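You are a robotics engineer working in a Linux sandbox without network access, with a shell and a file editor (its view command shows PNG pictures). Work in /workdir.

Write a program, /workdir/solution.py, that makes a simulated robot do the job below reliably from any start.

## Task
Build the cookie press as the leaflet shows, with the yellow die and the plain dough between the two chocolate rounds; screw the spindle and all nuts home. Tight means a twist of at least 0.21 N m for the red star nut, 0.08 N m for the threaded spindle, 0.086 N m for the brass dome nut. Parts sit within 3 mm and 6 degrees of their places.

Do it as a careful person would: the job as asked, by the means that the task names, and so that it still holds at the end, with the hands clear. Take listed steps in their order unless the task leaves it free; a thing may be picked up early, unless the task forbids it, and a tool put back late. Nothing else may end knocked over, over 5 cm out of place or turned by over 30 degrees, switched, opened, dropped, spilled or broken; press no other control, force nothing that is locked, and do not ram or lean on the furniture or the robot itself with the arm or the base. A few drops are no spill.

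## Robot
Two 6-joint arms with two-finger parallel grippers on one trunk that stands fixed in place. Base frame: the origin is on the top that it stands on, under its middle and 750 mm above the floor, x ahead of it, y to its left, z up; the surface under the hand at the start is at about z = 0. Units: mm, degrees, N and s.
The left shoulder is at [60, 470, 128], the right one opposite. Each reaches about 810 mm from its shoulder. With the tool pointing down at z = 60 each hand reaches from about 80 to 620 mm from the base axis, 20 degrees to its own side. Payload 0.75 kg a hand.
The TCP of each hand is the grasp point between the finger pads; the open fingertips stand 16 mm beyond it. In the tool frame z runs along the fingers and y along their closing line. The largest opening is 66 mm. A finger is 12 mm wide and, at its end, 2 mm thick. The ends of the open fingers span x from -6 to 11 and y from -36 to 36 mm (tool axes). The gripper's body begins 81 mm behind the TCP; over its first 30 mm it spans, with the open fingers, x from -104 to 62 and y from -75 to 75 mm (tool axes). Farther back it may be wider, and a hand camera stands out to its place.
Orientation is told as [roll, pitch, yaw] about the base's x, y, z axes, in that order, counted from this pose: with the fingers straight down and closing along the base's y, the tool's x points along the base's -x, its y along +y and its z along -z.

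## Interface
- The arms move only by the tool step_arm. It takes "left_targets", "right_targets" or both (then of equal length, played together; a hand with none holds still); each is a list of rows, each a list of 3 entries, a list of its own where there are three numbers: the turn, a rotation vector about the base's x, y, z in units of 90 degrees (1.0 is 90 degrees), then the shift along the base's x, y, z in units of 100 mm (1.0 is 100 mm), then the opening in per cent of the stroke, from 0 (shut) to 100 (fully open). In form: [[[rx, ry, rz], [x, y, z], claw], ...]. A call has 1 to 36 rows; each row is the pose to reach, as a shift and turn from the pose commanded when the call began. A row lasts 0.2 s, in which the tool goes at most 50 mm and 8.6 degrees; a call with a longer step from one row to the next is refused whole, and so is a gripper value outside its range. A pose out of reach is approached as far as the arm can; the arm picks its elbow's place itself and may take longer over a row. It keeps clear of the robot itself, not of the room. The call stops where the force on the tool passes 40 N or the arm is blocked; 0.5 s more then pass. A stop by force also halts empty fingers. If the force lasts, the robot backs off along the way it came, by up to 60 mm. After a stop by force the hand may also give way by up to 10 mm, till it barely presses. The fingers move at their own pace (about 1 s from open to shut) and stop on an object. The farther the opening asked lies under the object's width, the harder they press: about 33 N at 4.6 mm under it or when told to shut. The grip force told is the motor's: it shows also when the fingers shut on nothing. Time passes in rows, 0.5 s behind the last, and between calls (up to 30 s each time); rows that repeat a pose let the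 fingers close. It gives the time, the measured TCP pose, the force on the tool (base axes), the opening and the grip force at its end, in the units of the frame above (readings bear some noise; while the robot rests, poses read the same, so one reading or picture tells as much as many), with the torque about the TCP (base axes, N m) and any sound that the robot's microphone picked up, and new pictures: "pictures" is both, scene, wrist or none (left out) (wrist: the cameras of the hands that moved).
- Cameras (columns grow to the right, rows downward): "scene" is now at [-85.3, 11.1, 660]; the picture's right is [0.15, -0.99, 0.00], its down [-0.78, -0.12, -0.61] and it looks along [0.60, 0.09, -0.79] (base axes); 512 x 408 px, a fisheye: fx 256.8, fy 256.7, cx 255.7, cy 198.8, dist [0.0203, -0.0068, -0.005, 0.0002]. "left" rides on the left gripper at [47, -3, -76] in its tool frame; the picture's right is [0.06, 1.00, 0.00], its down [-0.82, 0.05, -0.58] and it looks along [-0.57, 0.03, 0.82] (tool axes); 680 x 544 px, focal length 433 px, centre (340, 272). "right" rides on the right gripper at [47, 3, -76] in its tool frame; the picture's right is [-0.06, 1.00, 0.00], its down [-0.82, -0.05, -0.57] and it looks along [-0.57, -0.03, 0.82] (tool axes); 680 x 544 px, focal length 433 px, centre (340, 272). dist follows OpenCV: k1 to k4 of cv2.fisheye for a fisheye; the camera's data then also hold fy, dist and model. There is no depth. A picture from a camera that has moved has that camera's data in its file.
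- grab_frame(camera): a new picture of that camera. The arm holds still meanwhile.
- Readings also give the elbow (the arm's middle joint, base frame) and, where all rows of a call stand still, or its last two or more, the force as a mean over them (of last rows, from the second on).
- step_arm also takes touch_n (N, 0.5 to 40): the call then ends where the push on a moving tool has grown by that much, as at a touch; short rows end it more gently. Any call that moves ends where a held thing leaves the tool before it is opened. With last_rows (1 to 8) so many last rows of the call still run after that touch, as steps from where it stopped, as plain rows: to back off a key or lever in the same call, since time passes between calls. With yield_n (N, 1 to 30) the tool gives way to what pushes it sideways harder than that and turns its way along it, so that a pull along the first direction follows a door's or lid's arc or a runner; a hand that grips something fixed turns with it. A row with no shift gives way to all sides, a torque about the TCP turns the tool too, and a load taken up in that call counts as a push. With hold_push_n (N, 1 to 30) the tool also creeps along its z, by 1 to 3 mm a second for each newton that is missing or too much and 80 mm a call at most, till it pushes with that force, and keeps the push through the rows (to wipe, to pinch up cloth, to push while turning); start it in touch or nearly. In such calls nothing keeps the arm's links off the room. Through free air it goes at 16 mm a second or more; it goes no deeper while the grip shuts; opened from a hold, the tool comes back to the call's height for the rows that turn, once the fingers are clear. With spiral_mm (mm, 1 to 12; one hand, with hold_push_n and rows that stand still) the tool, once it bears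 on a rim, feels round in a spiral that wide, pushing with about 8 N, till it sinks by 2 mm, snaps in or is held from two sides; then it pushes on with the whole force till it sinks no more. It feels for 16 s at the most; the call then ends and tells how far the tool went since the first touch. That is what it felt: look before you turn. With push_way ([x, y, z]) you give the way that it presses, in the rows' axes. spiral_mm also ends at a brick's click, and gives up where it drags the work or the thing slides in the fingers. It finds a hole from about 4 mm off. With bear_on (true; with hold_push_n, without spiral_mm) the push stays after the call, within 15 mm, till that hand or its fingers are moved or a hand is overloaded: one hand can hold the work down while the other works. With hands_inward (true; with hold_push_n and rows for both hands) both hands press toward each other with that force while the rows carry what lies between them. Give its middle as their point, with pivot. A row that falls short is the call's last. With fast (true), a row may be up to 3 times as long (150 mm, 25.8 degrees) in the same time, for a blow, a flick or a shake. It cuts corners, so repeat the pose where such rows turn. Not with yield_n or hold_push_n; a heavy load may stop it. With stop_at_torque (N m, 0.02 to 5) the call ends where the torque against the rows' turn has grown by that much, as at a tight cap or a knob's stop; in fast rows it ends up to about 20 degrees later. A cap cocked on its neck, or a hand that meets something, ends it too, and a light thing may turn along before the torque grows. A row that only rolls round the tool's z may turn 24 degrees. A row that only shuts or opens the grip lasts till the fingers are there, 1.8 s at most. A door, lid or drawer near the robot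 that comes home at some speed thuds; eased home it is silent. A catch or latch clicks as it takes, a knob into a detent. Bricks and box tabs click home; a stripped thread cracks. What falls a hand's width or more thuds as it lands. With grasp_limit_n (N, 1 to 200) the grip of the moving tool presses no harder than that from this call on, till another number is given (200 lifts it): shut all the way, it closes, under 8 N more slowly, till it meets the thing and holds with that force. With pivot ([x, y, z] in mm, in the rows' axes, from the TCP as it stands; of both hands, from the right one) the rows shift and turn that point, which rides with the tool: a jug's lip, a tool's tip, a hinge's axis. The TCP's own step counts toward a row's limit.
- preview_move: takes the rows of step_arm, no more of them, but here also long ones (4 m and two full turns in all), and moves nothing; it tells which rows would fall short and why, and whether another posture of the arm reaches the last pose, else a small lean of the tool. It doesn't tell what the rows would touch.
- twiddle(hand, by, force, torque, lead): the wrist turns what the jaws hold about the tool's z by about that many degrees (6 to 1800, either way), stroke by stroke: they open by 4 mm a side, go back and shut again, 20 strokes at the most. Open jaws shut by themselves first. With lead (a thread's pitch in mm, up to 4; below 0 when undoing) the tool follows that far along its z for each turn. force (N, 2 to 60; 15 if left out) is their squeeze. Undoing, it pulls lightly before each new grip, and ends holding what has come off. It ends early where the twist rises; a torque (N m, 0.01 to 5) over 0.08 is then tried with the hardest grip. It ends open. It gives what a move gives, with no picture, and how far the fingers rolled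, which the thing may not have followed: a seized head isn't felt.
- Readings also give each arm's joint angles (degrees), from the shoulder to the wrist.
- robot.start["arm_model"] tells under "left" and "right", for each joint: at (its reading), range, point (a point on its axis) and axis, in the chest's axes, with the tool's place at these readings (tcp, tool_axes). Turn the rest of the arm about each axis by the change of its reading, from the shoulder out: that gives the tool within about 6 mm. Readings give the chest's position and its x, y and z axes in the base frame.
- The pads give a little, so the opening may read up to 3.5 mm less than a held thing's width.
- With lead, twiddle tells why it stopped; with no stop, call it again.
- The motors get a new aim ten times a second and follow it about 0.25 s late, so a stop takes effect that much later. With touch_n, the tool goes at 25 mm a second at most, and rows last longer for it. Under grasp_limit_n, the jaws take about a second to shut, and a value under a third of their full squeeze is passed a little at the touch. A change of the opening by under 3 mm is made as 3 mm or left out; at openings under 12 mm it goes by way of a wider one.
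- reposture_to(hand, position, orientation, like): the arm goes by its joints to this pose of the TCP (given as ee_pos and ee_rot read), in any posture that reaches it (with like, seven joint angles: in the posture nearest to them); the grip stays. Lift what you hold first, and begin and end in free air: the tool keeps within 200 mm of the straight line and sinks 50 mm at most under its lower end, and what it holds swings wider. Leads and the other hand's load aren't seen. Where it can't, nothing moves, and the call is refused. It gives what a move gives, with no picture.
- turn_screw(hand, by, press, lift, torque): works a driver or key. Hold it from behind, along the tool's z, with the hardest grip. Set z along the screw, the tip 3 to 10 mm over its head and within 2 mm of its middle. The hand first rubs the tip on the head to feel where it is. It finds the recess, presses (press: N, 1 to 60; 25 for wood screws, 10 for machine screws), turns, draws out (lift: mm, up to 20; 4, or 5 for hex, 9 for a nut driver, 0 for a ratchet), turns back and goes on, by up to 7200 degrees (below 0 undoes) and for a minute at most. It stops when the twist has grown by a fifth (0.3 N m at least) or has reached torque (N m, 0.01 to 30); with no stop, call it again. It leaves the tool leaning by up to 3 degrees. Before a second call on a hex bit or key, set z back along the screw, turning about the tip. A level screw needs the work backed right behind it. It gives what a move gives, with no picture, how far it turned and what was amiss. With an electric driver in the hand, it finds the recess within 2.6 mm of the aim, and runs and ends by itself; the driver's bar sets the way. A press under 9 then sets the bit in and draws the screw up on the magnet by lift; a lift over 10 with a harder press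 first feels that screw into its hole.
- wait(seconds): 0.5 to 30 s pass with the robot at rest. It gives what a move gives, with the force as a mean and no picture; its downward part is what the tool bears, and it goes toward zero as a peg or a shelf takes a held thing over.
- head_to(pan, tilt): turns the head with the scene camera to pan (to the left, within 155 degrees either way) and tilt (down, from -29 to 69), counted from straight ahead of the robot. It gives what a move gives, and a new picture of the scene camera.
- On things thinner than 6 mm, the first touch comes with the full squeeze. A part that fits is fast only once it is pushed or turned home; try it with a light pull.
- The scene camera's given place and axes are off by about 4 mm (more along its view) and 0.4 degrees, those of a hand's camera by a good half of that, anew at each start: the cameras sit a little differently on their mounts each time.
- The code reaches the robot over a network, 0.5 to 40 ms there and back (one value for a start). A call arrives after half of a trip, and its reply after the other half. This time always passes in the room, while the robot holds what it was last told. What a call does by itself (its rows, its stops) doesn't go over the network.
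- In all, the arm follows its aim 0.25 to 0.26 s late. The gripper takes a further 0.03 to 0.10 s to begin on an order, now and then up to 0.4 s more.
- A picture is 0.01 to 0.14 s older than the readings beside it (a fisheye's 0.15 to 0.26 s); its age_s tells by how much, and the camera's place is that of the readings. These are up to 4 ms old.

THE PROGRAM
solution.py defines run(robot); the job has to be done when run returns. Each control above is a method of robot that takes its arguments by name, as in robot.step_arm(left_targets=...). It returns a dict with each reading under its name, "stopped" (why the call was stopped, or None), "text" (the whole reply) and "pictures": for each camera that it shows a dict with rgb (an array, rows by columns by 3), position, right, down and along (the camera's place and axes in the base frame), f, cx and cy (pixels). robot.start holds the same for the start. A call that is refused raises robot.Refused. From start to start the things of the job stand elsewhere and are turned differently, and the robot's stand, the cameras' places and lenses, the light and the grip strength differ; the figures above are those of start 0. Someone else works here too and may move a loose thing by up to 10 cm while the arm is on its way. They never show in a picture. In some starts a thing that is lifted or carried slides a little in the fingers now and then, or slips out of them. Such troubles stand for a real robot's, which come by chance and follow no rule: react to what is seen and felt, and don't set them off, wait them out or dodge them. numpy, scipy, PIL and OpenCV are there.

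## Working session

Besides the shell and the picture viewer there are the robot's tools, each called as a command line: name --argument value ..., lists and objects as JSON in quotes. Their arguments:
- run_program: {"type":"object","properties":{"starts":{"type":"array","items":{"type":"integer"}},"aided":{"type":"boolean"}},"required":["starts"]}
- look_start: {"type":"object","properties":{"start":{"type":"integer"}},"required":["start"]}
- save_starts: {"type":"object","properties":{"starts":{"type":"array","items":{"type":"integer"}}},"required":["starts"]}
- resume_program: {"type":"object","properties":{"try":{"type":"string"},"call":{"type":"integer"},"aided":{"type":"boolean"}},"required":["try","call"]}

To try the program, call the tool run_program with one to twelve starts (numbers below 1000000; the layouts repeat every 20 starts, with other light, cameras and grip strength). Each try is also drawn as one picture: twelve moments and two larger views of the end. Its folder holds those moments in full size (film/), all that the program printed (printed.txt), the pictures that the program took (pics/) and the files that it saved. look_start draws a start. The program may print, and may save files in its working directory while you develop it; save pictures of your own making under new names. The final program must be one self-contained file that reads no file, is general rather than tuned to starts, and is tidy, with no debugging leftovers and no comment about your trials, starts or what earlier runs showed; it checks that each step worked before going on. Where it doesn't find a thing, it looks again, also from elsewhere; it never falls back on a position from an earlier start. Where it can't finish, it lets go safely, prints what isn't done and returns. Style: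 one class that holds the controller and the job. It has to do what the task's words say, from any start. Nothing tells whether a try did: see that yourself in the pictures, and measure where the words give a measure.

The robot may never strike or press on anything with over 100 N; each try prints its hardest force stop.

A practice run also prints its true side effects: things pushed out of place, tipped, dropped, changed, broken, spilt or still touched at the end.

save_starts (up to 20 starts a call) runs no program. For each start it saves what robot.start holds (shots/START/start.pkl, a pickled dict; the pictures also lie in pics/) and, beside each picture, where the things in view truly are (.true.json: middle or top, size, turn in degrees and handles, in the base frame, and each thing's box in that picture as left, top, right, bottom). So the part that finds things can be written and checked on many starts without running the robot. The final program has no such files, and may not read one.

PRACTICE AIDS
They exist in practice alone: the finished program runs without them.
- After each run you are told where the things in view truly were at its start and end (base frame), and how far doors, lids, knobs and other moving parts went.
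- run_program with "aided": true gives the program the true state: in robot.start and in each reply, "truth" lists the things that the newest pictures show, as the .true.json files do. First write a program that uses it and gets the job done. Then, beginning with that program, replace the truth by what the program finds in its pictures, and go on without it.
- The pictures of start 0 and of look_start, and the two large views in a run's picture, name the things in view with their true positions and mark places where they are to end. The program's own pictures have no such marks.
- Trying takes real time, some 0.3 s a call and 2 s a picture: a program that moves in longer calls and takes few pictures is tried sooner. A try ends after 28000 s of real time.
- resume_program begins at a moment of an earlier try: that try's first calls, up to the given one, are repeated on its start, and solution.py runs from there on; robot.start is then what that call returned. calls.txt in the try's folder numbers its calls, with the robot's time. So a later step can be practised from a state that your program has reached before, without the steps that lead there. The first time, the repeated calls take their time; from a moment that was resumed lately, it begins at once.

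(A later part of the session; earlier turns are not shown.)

View /workdir/v/a.png

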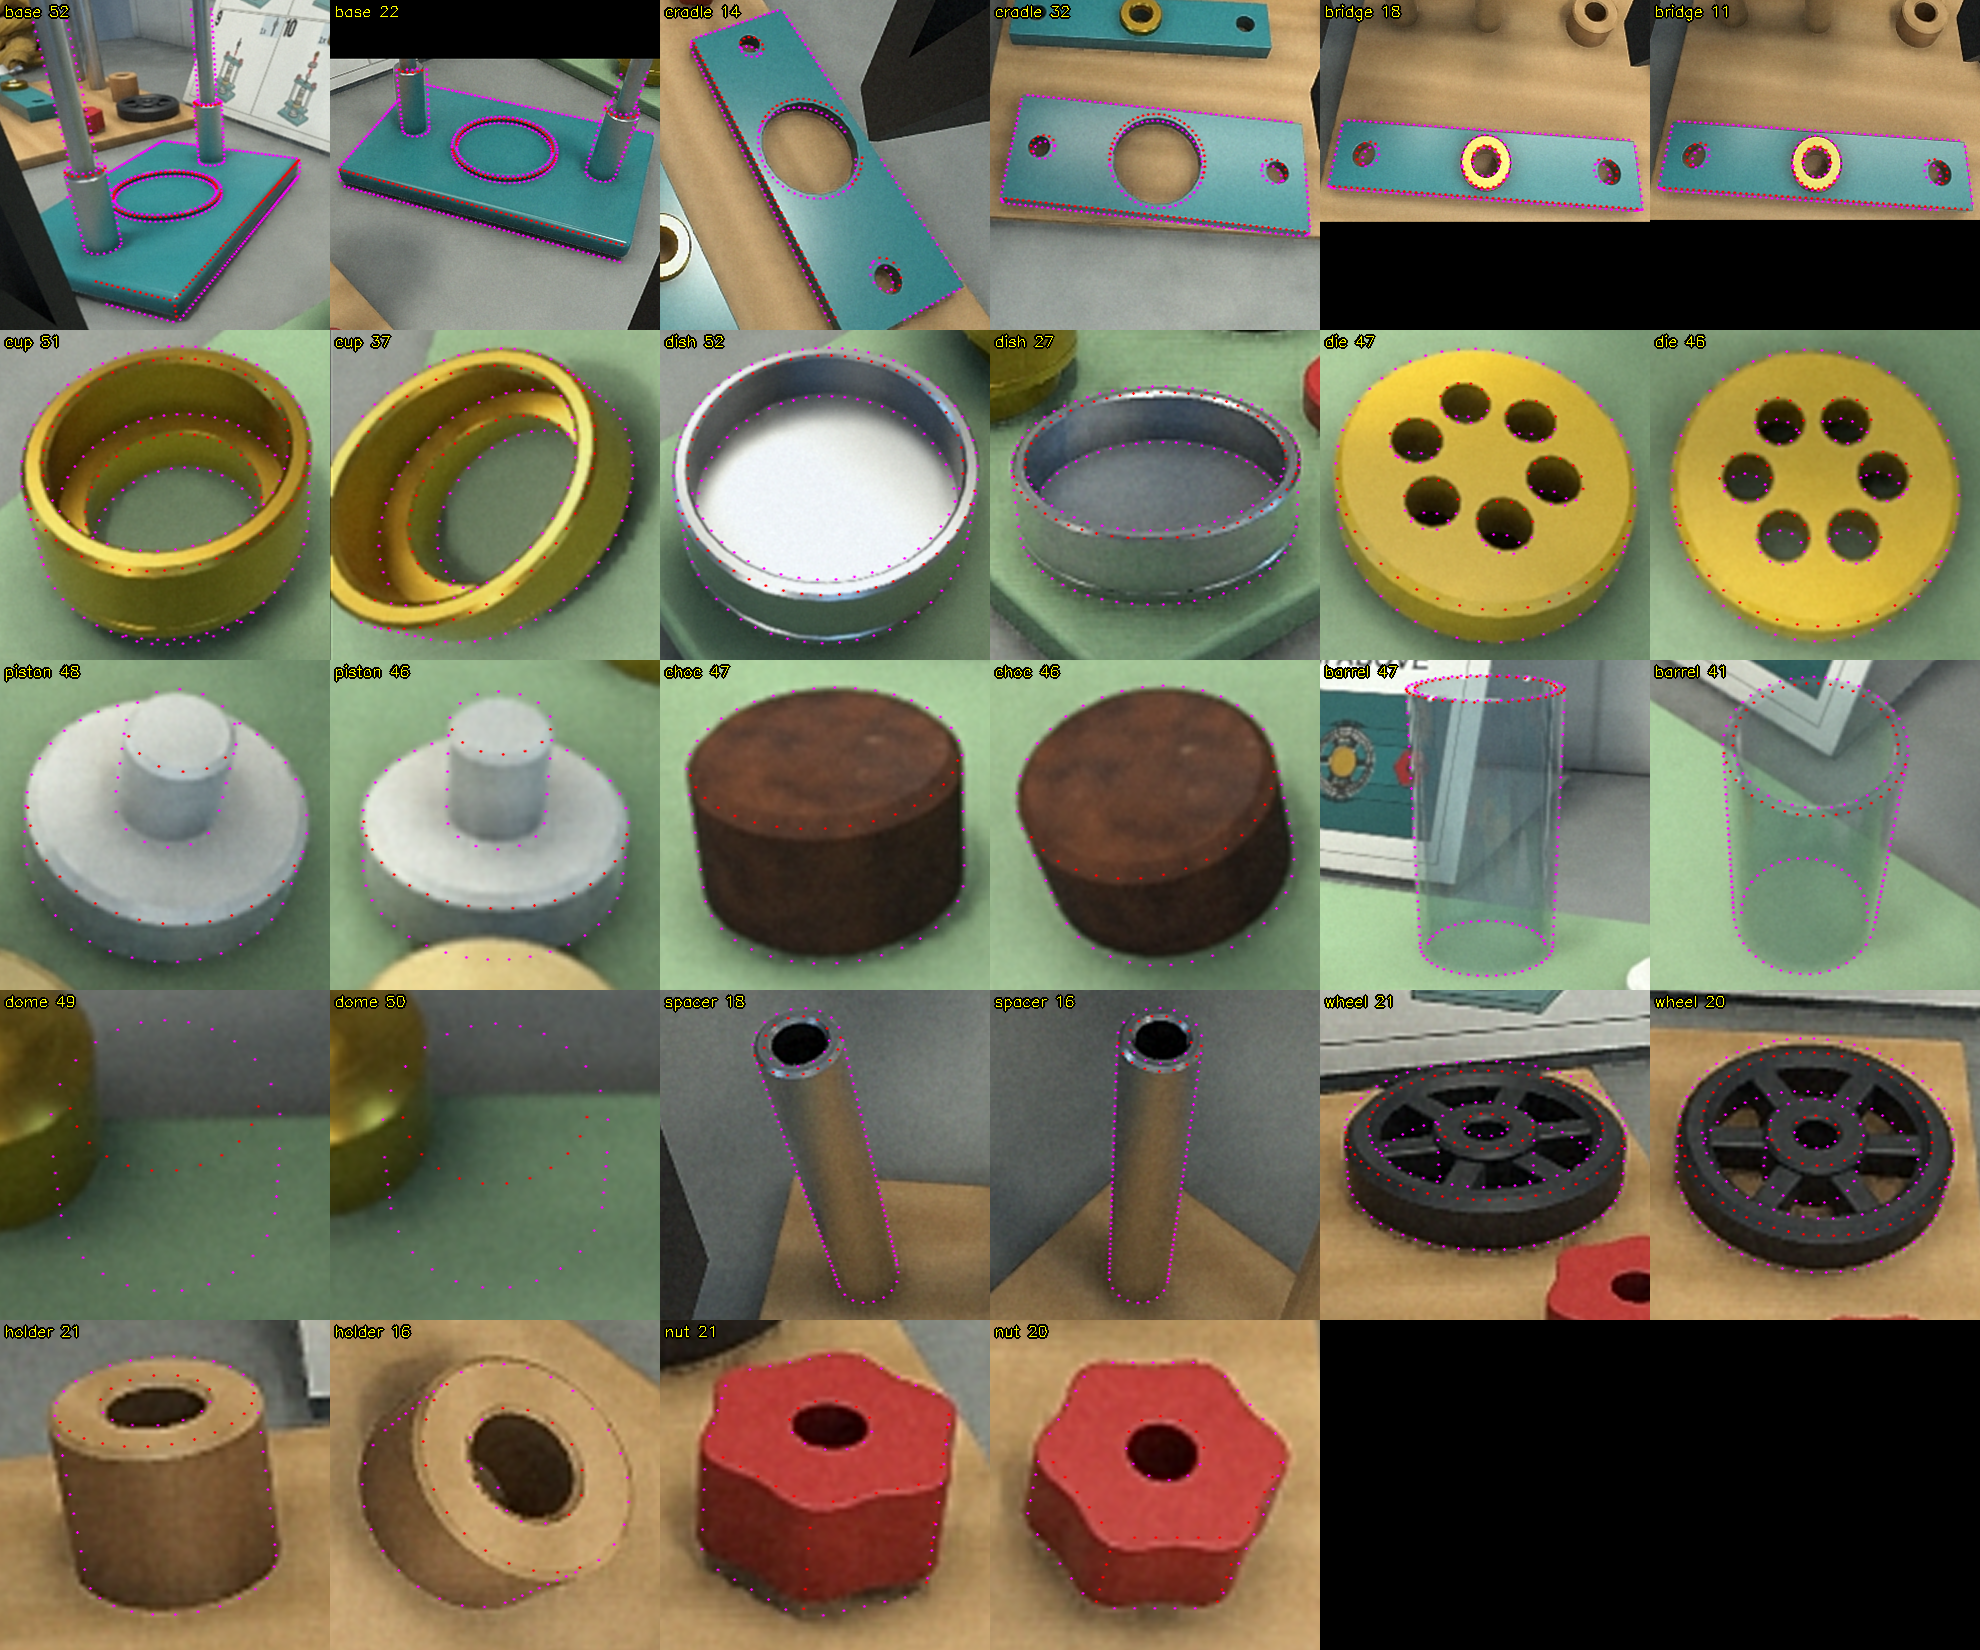

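```bash
cd /workdir && ls -la . src exp runs v | head -120
```

```text
.:
total 68
drwxr-xr-x  9 agent agent 4096 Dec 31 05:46 .
drwxr-xr-x 22 root  root  4096 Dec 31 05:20 ..
-rw-r--r--  1 agent agent 2458 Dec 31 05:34 ba0.py
-rw-r--r--  1 agent agent 3631 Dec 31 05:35 ba1.py
drwxr-xr-x  2 agent agent 4096 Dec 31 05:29 exp
-rw-r--r--  1 agent agent  749 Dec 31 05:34 lg.py
-rw-r--r--  1 agent agent  929 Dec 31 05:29 mont.py
drwxr-xr-x  2 agent agent 4096 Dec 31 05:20 pics
-rw-r--r--  1 agent agent 1003 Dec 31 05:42 plot.py
drwxr-xr-x  8 agent agent 4096 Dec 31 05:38 runs
drwxr-xr-x 22 agent agent 4096 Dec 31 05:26 shots
-rw-r--r--  1 agent agent 5631 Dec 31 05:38 solution.py
drwxr-xr-x  2 agent agent 4096 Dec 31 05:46 src
drwxr-xr-x  3 agent agent 4096 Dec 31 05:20 start0
drwxr-xr-x  2 agent agent 4096 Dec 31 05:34 v

exp:
total 20
drwxr-xr-x 2 agent agent 4096 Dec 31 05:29 .
drwxr-xr-x 9 agent agent 4096 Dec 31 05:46 ..
-rw-r--r-- 1 agent agent 2069 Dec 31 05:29 base.py
-rw-r--r-- 1 agent agent  946 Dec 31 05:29 dry.py
-rw-r--r-- 1 agent agent 1687 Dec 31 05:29 kin.py

runs:
total 32
drwxr-xr-x 8 agent agent 4096 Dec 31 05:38 .
drwxr-xr-x 9 agent agent 4096 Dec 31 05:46 ..
drwxr-xr-x 3 agent agent 4096 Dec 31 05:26 002_start7
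drwxr-xr-x 4 agent agent 4096 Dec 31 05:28 003_start0
drwxr-xr-x 4 agent agent 4096 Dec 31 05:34 004_start0
drwxr-xr-x 4 agent agent 4096 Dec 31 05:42 005_start1
drwxr-xr-x 4 agent agent 4096 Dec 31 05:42 005_start19
drwxr-xr-x 4 agent agent 4096 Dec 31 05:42 005_start3

src:
total 28
drwxr-xr-x 2 agent agent 4096 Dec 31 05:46 .
drwxr-xr-x 9 agent agent 4096 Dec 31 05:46 ..
-rw-r--r-- 1 agent agent 5121 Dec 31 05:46 10_geom.py
-rw-r--r-- 1 agent agent 3215 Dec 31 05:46 20_parts.py
-rw-r--r-- 1 agent agent 7395 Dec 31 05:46 30_vision.py

v:
total 11620
drwxr-xr-x 2 agent agent    4096 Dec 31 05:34 .
drwxr-xr-x 9 agent agent    4096 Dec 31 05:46 ..
-rw-r--r-- 1 agent agent 3652129 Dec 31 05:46 a.png
-rw-r--r-- 1 agent agent 1117743 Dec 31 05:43 b.png
-rw-r--r-- 1 agent agent 3607309 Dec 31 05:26 scenes0.png
-rw-r--r-- 1 agent agent 3509074 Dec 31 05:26 scenes1.png
```

```bash
cd /workdir && cat src/10_geom.py src/20_parts.py src/30_vision.py
```

```text
"""Builds the cookie press.

The arms are first calibrated on the leaflet with their hand cameras.  The base
is slid to where both arms reach it.  Then each part is found by its outline,
gripped, measured in the fingers, lined up with its seat by sight, set in by
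feel, and looked at again.  Lengths are in mm and angles in degrees; a pose is
a 4 x 4 matrix in the base frame unless its name says otherwise.
"""
from itertools import combinations, product
from types import SimpleNamespace as Record

import cv2
import numpy as np
from scipy import sparse
from scipy.sparse.csgraph import connected_components

# ---------------------------------------------------------------- geometry

X, Y, Z = np.eye(3)
DOWN = np.diag([-1.0, 1.0, -1.0])


def norm(v):
    return np.linalg.norm(v, axis=-1)


def unit(v):
    return v / np.maximum(norm(v), 1e-9)[..., None]


def turn(vector):
    """The rotation matrix of a rotation vector."""
    return cv2.Rodrigues(np.radians(np.asarray(vector, float)))[0]


def turn_of(matrix):
    """The rotation vector of a rotation matrix or pose."""
    return np.degrees(cv2.Rodrigues(np.ascontiguousarray(matrix[:3, :3]))[0].ravel())


def swing(a, b):
    """The least rotation that takes direction a to direction b."""
    return turn(unit(np.cross(a, b)) * angle(a, b))


def angle(a, b):
    return np.degrees(np.arccos(np.clip(unit(a) @ unit(b), -1, 1)))


def heading(v):
    return np.degrees(np.arctan2(v[1], v[0]))


def wrap(degrees, period=360):
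    return (degrees + period / 2) % period - period / 2


def pose(position=(0, 0, 0), rotation=np.eye(3)):
    result = np.eye(4)
    result[:3, :3], result[:3, 3] = rotation, position
    return result


def tool_pose(position, roll=0, pitch=0, yaw=0):
    return pose(position, turn(Z * yaw) @ turn(Y * pitch) @ turn(X * roll) @ DOWN)


def inverse(at):
    return pose(-at[:3, :3].T @ at[:3, 3], at[:3, :3].T)


def carry(at, points):
    return np.asarray(points) @ at[:3, :3].T + at[:3, 3]


def moved(at, shift=(0, 0, 0), rotation=np.eye(3)):
    """A pose shifted, and turned about its own origin, in the outer axes."""
    return pose(at[:3, 3] + shift, rotation @ at[:3, :3])


def offset(at, origin):
    """The shift and rotation vector that move origin to at."""
    return np.r_[at[:3, 3] - origin[:3, 3], turn_of(at[:3, :3] @ origin[:3, :3].T)]


def blend(a, b, share):
    step = offset(b, a) * share
    return moved(a, step[:3], turn(step[3:]))


# -------------------------------------------------------------- kinematics

HANDS = ("left", "right")
SIDE = {"left": 1, "right": -1}
SHOULDER = {hand: np.array([60.0, 470.0 * SIDE[hand], 128.0]) for hand in HANDS}
JOINT_AXES = np.array([Z, Y, Y, X, Y, X])
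LINKS = np.array([[0, 0, 0], [59.55, 0, 300], [200, 0, 0], [100, 0, 0], [0, 0, 0], [199.7, 0, 0]])
FLANGE = np.array([[0.0, 0, 1], [0, 1, 0], [-1, 0, 0]])
JOINT_LOW = np.array([-150, -60, -64, -168, 12, -168])
JOINT_HIGH = np.array([150, 66, 70, 168, 122, 168])
FRICTION_PLAY = np.array([0.22, 0.45, 0.45, 0.08, 0.1, 0.12])


def chain(hand, joints):
    """The tool's pose, and a point on and the direction of each joint's axis."""
    point, rotation, points, axes = SHOULDER[hand], np.eye(3), [], []
    for axis, link, joint in zip(JOINT_AXES, LINKS, joints):
        points.append(point)
        axes.append(rotation @ axis)
        rotation = rotation @ turn(axis * joint)
        point = point + rotation @ link
    return pose(point, rotation @ FLANGE), np.array(points), np.array(axes)


def joints_for(hand, tool):
    """Elbow-up joint angles for a tool pose; a stretched arm if it is too far."""
    wrist = tool[:3, 3] - tool[:3, 2] * LINKS[5, 0] - SHOULDER[hand]
    upper, fore = norm(LINKS[1]), LINKS[2, 0] + LINKS[3, 0]
    crook = np.arctan2(LINKS[1, 0], LINKS[1, 2])
    bend = np.arccos(np.clip((wrist @ wrist - upper ** 2 - fore ** 2) / (2 * upper * fore), -1, 1))
    lean = (np.arctan2(norm(wrist[:2]), wrist[2]) - crook
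            - np.arctan2(fore * np.sin(bend), upper + fore * np.cos(bend)))
    arm = [heading(wrist), np.degrees(lean), np.degrees(bend + crook) - 90]
    rest = (turn(Z * arm[0]) @ turn(Y * (arm[1] + arm[2]))).T @ tool[:3, :3] @ FLANGE.T
    return np.r_[arm, np.degrees([np.arctan2(rest[1, 0], -rest[2, 0]), np.arccos(np.clip(rest[0, 0], -1, 1)),
                                  np.arctan2(rest[0, 1], rest[0, 2])])]


def joint_room(joints):
    """How far the nearest joint is from the end of its usable range."""
    return min((joints - JOINT_LOW).min(), (JOINT_HIGH - joints).min())


def weight_torques(hand, joints):
    """Rough torques (N m) that the arm's own weight puts on its joints."""
    tool, points, axes = chain(hand, joints)
    masses = ((0.8, 0.3 * points[1] + 0.7 * points[2], 2), (0.35, points[2:4].mean(0), 3),
              (0.4, points[3:5].mean(0), 4), (0.75, carry(tool, [-12, 0, -115]), 6))
    torques = np.zeros(6)
    for mass, middle, count in masses:
        lever = middle - points[:count]
        torques[:count] += 0.00981 * mass * (axes[:count, 1] * lever[:, 0] - axes[:count, 0] * lever[:, 1])
    return torques


# ------------------------------------------------------------------- parts
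# A part's origin is the middle of its underside, and its z is up as fitted.


def solid(outline, bottom, top, x=0.0, holes=(), rounding=(0.8, 0.8)):
    """An upright cylinder (a radius) or convex prism (corners); holes are (x, y, radius)."""
    return Record(outline=outline, bottom=bottom, top=top, centre=np.array([x, 0.0]),
                  holes=holes, rounding=rounding, round=np.isscalar(outline))


def oblong(length, width):
    return np.array([[1, 1], [-1, 1], [-1, -1], [1, -1]]) * [length / 2, width / 2]


def circle(radius, count, phase=0.0):
    angles = np.radians(phase) + np.arange(count) * 2 * np.pi / count
    return radius * np.c_[np.cos(angles), np.sin(angles)]


def bore(radius):
    return [(0.0, 0.0, radius)]


def at_height(points, z):
    return np.c_[points, np.broadcast_to(z, len(points))]


def sides(corners):
    """The start, run and outward normal of each side of a polygon."""
    run = np.roll(corners, -1, 0) - corners
    return corners, run, unit(run[:, ::-1] * [1, -1])


def edge_table(solids, spacing):
    """Points along all edges: place, the two faces' normals and the edge's rounding."""
    rows = []

    def add(points, first, second, rounding):
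        rows.append(np.c_[points, first + 0 * points, second + 0 * points, np.full(len(points), rounding)])

    for s in solids:
        rims = []
        for x, y, radius, outward in ([(*s.centre, s.outline, 1)] if s.round else []) + [(*h, -1) for h in s.holes]:
            ring = circle(1, max(12, int(2 * np.pi * radius / spacing)))
            rims.append((ring * radius + [x, y], ring * outward))
        if not s.round:
            corners, runs, normals = sides(s.outline)
            heights = np.arange(s.bottom + s.rounding[0] + spacing / 2, s.top - s.rounding[1], spacing)
            for corner, run, normal, before in zip(corners, runs, normals, np.roll(normals, 1, 0)):
                shares = np.linspace(0, 1, int(norm(run) / spacing) + 2)[1:-1, None]
                rims.append((corner + shares * run, normal + 0 * shares))
                add(np.r_[corner, 0] + np.outer(heights, Z), np.r_[normal, 0], np.r_[before, 0], s.rounding[1])
        for points, normals in rims:
            add(at_height(points, s.bottom), at_height(normals, 0), -Z, s.rounding[0])
            add(at_height(points, s.top), at_height(normals, 0), Z, s.rounding[1])
    return np.vstack(rows)


def flank_table(solids, spacing):
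    """Points along the axes of all cylinders, with their radii."""
    return np.array([[*s.centre, z, s.outline] for s in solids if s.round
                     for z in np.arange(s.bottom + s.rounding[0] + spacing / 2, s.top - s.rounding[1], spacing)]
                    ).reshape(-1, 4)


def shape(solids, spacing=3.0, **traits):
    edges, flanks = edge_table(solids, spacing), flank_table(solids, spacing)
    skin = [edges[:, :3]] + [at_height(circle(r, max(6, int(r))) + [x, y], z) for x, y, z, r in flanks[::2]]
    skin = np.vstack(skin)
    return Record(solids=solids, edges=edges, flanks=flanks, skin=skin, height=skin[:, 2].max(),
                  radius=norm(skin[:, :2]).max(), **traits)


# ------------------------------------------------------------------ vision

FINGER = np.array([[-4, 0, 16], [8, 0, 16], [-4, 2, 16], [8, 2, 16],
                   *product((-29, 30), (4, 26), (-44, -56))], float)


def finger_corners(opening, sign):
    return (FINGER + Y * opening / 2) * [1, sign, 1]


def project(view, points):
    local = (points - view.camera[:3, 3]) @ view.camera[:3, :3]
    return local[..., :2] / np.maximum(local[..., 2:], 1.0) * view.focal + view.centre


def rays(view, pixels):
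    return at_height((pixels - view.centre) / view.focal, 1) @ view.camera[:3, :3].T


def sample(image, pixels):
    """Bilinear values at a two-dimensional array of pixels; zero outside."""
    return cv2.remap(image, pixels.astype(np.float32), None, cv2.INTER_LINEAR)


def hidden(solids, eye, points):
    """Which points are behind the solids, as seen from eye (all in the solids' frame)."""
    ray = eye - points
    length = norm(ray)
    ray = ray / length[:, None] + 1e-9
    flat = (ray[:, :2] ** 2).sum(1)

    def through(centre, radius):
        start = points[:, :2] - centre
        middle = -(start * ray[:, :2]).sum(1) / flat
        half = np.sqrt(np.maximum(middle ** 2 - ((start ** 2).sum(1) - radius ** 2) / flat, 0))
        return middle - half, middle + half

    result = np.zeros(len(points), bool)
    for s in solids:
        if s.round:
            enter, leave = through(s.centre, s.outline)
        else:
            corners, _, normals = sides(s.outline)
            rate = ray[:, :2] @ normals.T
            cross = ((corners * normals).sum(1) - points[:, :2] @ normals.T) / rate
            enter, leave = np.where(rate < 0, cross, -1e9).max(1), np.where(rate > 0, cross, 1e9).min(1)
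        low, high = (s.bottom - points[:, 2]) / ray[:, 2], (s.top - points[:, 2]) / ray[:, 2]
        enter = np.maximum(np.maximum(enter, np.minimum(low, high)), 1.0 + max(s.rounding))
        leave = np.minimum(np.minimum(leave, np.maximum(low, high)), length)
        inside = leave > enter
        for x, y, radius in s.holes:
            first, last = through([x, y], radius + 0.3)
            inside &= (first > enter) | (last < leave)
        result |= inside
    return result


def contour(form, eye):
    """Points, tangents and outward directions of the edges that face eye, and which are outline."""
    place, first, second, rounding = np.split(form.edges, [3, 6, 9], 1)
    sight = eye - place
    facing = ((first * sight).sum(1) > 0).astype(int) + ((second * sight).sum(1) > 0)
    place, first, second, rounding, sight, outline = (
        a[facing > 0] for a in (place, first, second, rounding, sight, facing == 1))
    tangent, between = unit(np.cross(first, second)), first + second
    outward = unit(np.cross(tangent, sight))
    outward *= np.sign((outward * between).sum(1))[:, None]
    core = place - rounding * between / (1 + (first * second).sum(1))[:, None]
    points = core + rounding * np.where(outline[:, None], outward, unit(between))
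    parts = [(points, tangent, outward, outline)]
    flanks = form.flanks[norm(eye[:2] - form.flanks[:, :2]) > form.flanks[:, 3] + 1]
    sight = eye[:2] - flanks[:, :2]
    for sign in (1, -1):
        bearing = np.arctan2(sight[:, 1], sight[:, 0]) + sign * np.arccos(flanks[:, 3] / norm(sight))
        outward = at_height(np.c_[np.cos(bearing), np.sin(bearing)], 0)
        parts.append((flanks[:, :3] + flanks[:, 3:] * outward, Z + 0 * outward, outward, np.ones(len(flanks), bool)))
    return [np.concatenate(column) for column in zip(*parts)]


def in_sight(view, points, others):
    """Which points lie in the picture, clear of the fingers and of other things."""
    seen = sample(view.free, project(view, points)[None])[0] > 0
    eye = view.camera[:3, 3]
    middle = points.mean(0)
    spread = norm(points - middle).max()
    for form, at in others:
        gap = norm(np.cross(carry(at, Z * form.height / 2) - eye, unit(middle - eye)))
        if form.colour != "clear" and gap < spread + np.hypot(form.radius, form.height / 2):
            back = inverse(at)
            seen &= ~hidden(form.solids, carry(back, eye), carry(back, points))
    return seen


def visible_edges(view, form, at, others=()):
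    eye = carry(inverse(at), view.camera[:3, 3])
    points, tangent, outward, outline = contour(form, eye)
    if form.colour != "clear":
        bare = ~hidden(form.solids, eye, points)
        points, tangent, outward, outline = points[bare], tangent[bare], outward[bare], outline[bare]
    seen = in_sight(view, carry(at, points), others)
    pixels, ahead, aside = (project(view, carry(at, p[seen])) for p in (points, points + tangent, points + outward))
    normal = unit(ahead - pixels)[:, ::-1] * [1, -1]
    normal *= np.where(((aside - pixels) * normal).sum(1) < 0, -1, 1)[:, None]
    return Record(points=carry(at, points[seen]), pixels=pixels, normal=normal, outline=outline[seen],
                  weight=norm(ahead - pixels) / np.maximum(norm(aside - pixels), 1e-6), share=seen.mean())


def edge_profiles(view, edges, reach, clear):
    """Edge strength (0 to 1) across each edge point, at half-pixel steps within reach."""
    steps = np.arange(-reach - 3, reach + 3.1, 0.5)
    across = edges.pixels[:, None] + edges.normal[:, None] * steps[:, None]
    along = edges.normal[:, None, ::-1] * [1, -1]
    values = np.mean([sample(view.lab, across + along * k) for k in ((-4, -2, 0, 2, 4) if clear else (-1.5, 0, 1.5))], 0)
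    sharp = values[:, 8:-4] - values[:, 4:-8] - 0.2 * (values[:, 12:] - values[:, :-12])
    strength = norm(sharp)
    return steps[6:-6], strength / (strength + (2.0 if clear else 5.0))


def fit(views, form, at, prior, slack, others=(), reaches=(7, 4, 3, 2, 2)):
    """The pose near `at` whose edges lie on those in the pictures.

    slack tells how far the pose may stray from prior: a standard deviation for
    each part of offset(), or their covariance.
    """
    stiffness = np.linalg.inv(slack if np.ndim(slack) == 2 else np.diag(np.square(slack)))
    for reach in reaches:
        matrix, pull = stiffness.copy(), -stiffness @ offset(at, prior)
        for view in views:
            edges = visible_edges(view, form, at, others)
            if len(edges.points) < 6:
                continue
            steps, strength = edge_profiles(view, edges, reach + 1, form.colour == "clear")
            before, here, after = strength[:, :-2], strength[:, 1:-1], strength[:, 2:]
            merit = here ** 2 * ((here >= before) & (here >= after)) * np.exp(-(steps[1:-1] / reach) ** 2)
            pick = np.arange(len(merit)), merit.argmax(1)
            curve = np.minimum((before + after - 2 * here)[pick], -1e-6)
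            miss = steps[1:-1][pick[1]] + 0.25 * (before - after)[pick] / curve
            local = carry(inverse(view.camera), edges.points)
            rate = np.c_[edges.normal, -(edges.normal * local[:, :2]).sum(1) / local[:, 2]]
            rate = rate * view.focal / local[:, 2:] @ view.camera[:3, :3].T
            rate = np.c_[rate, np.radians(np.cross(edges.points - at[:3, 3], rate))]
            weight = merit[pick] * edges.weight * np.where(edges.outline, 1.0, 0.4) / (0.8 * reach) ** 2
            matrix += rate.T @ (rate * weight[:, None])
            pull += rate.T @ (miss * weight)
        step = np.linalg.solve(matrix, pull)
        at = moved(at, step[:3], turn(step[3:]))
    return at
```

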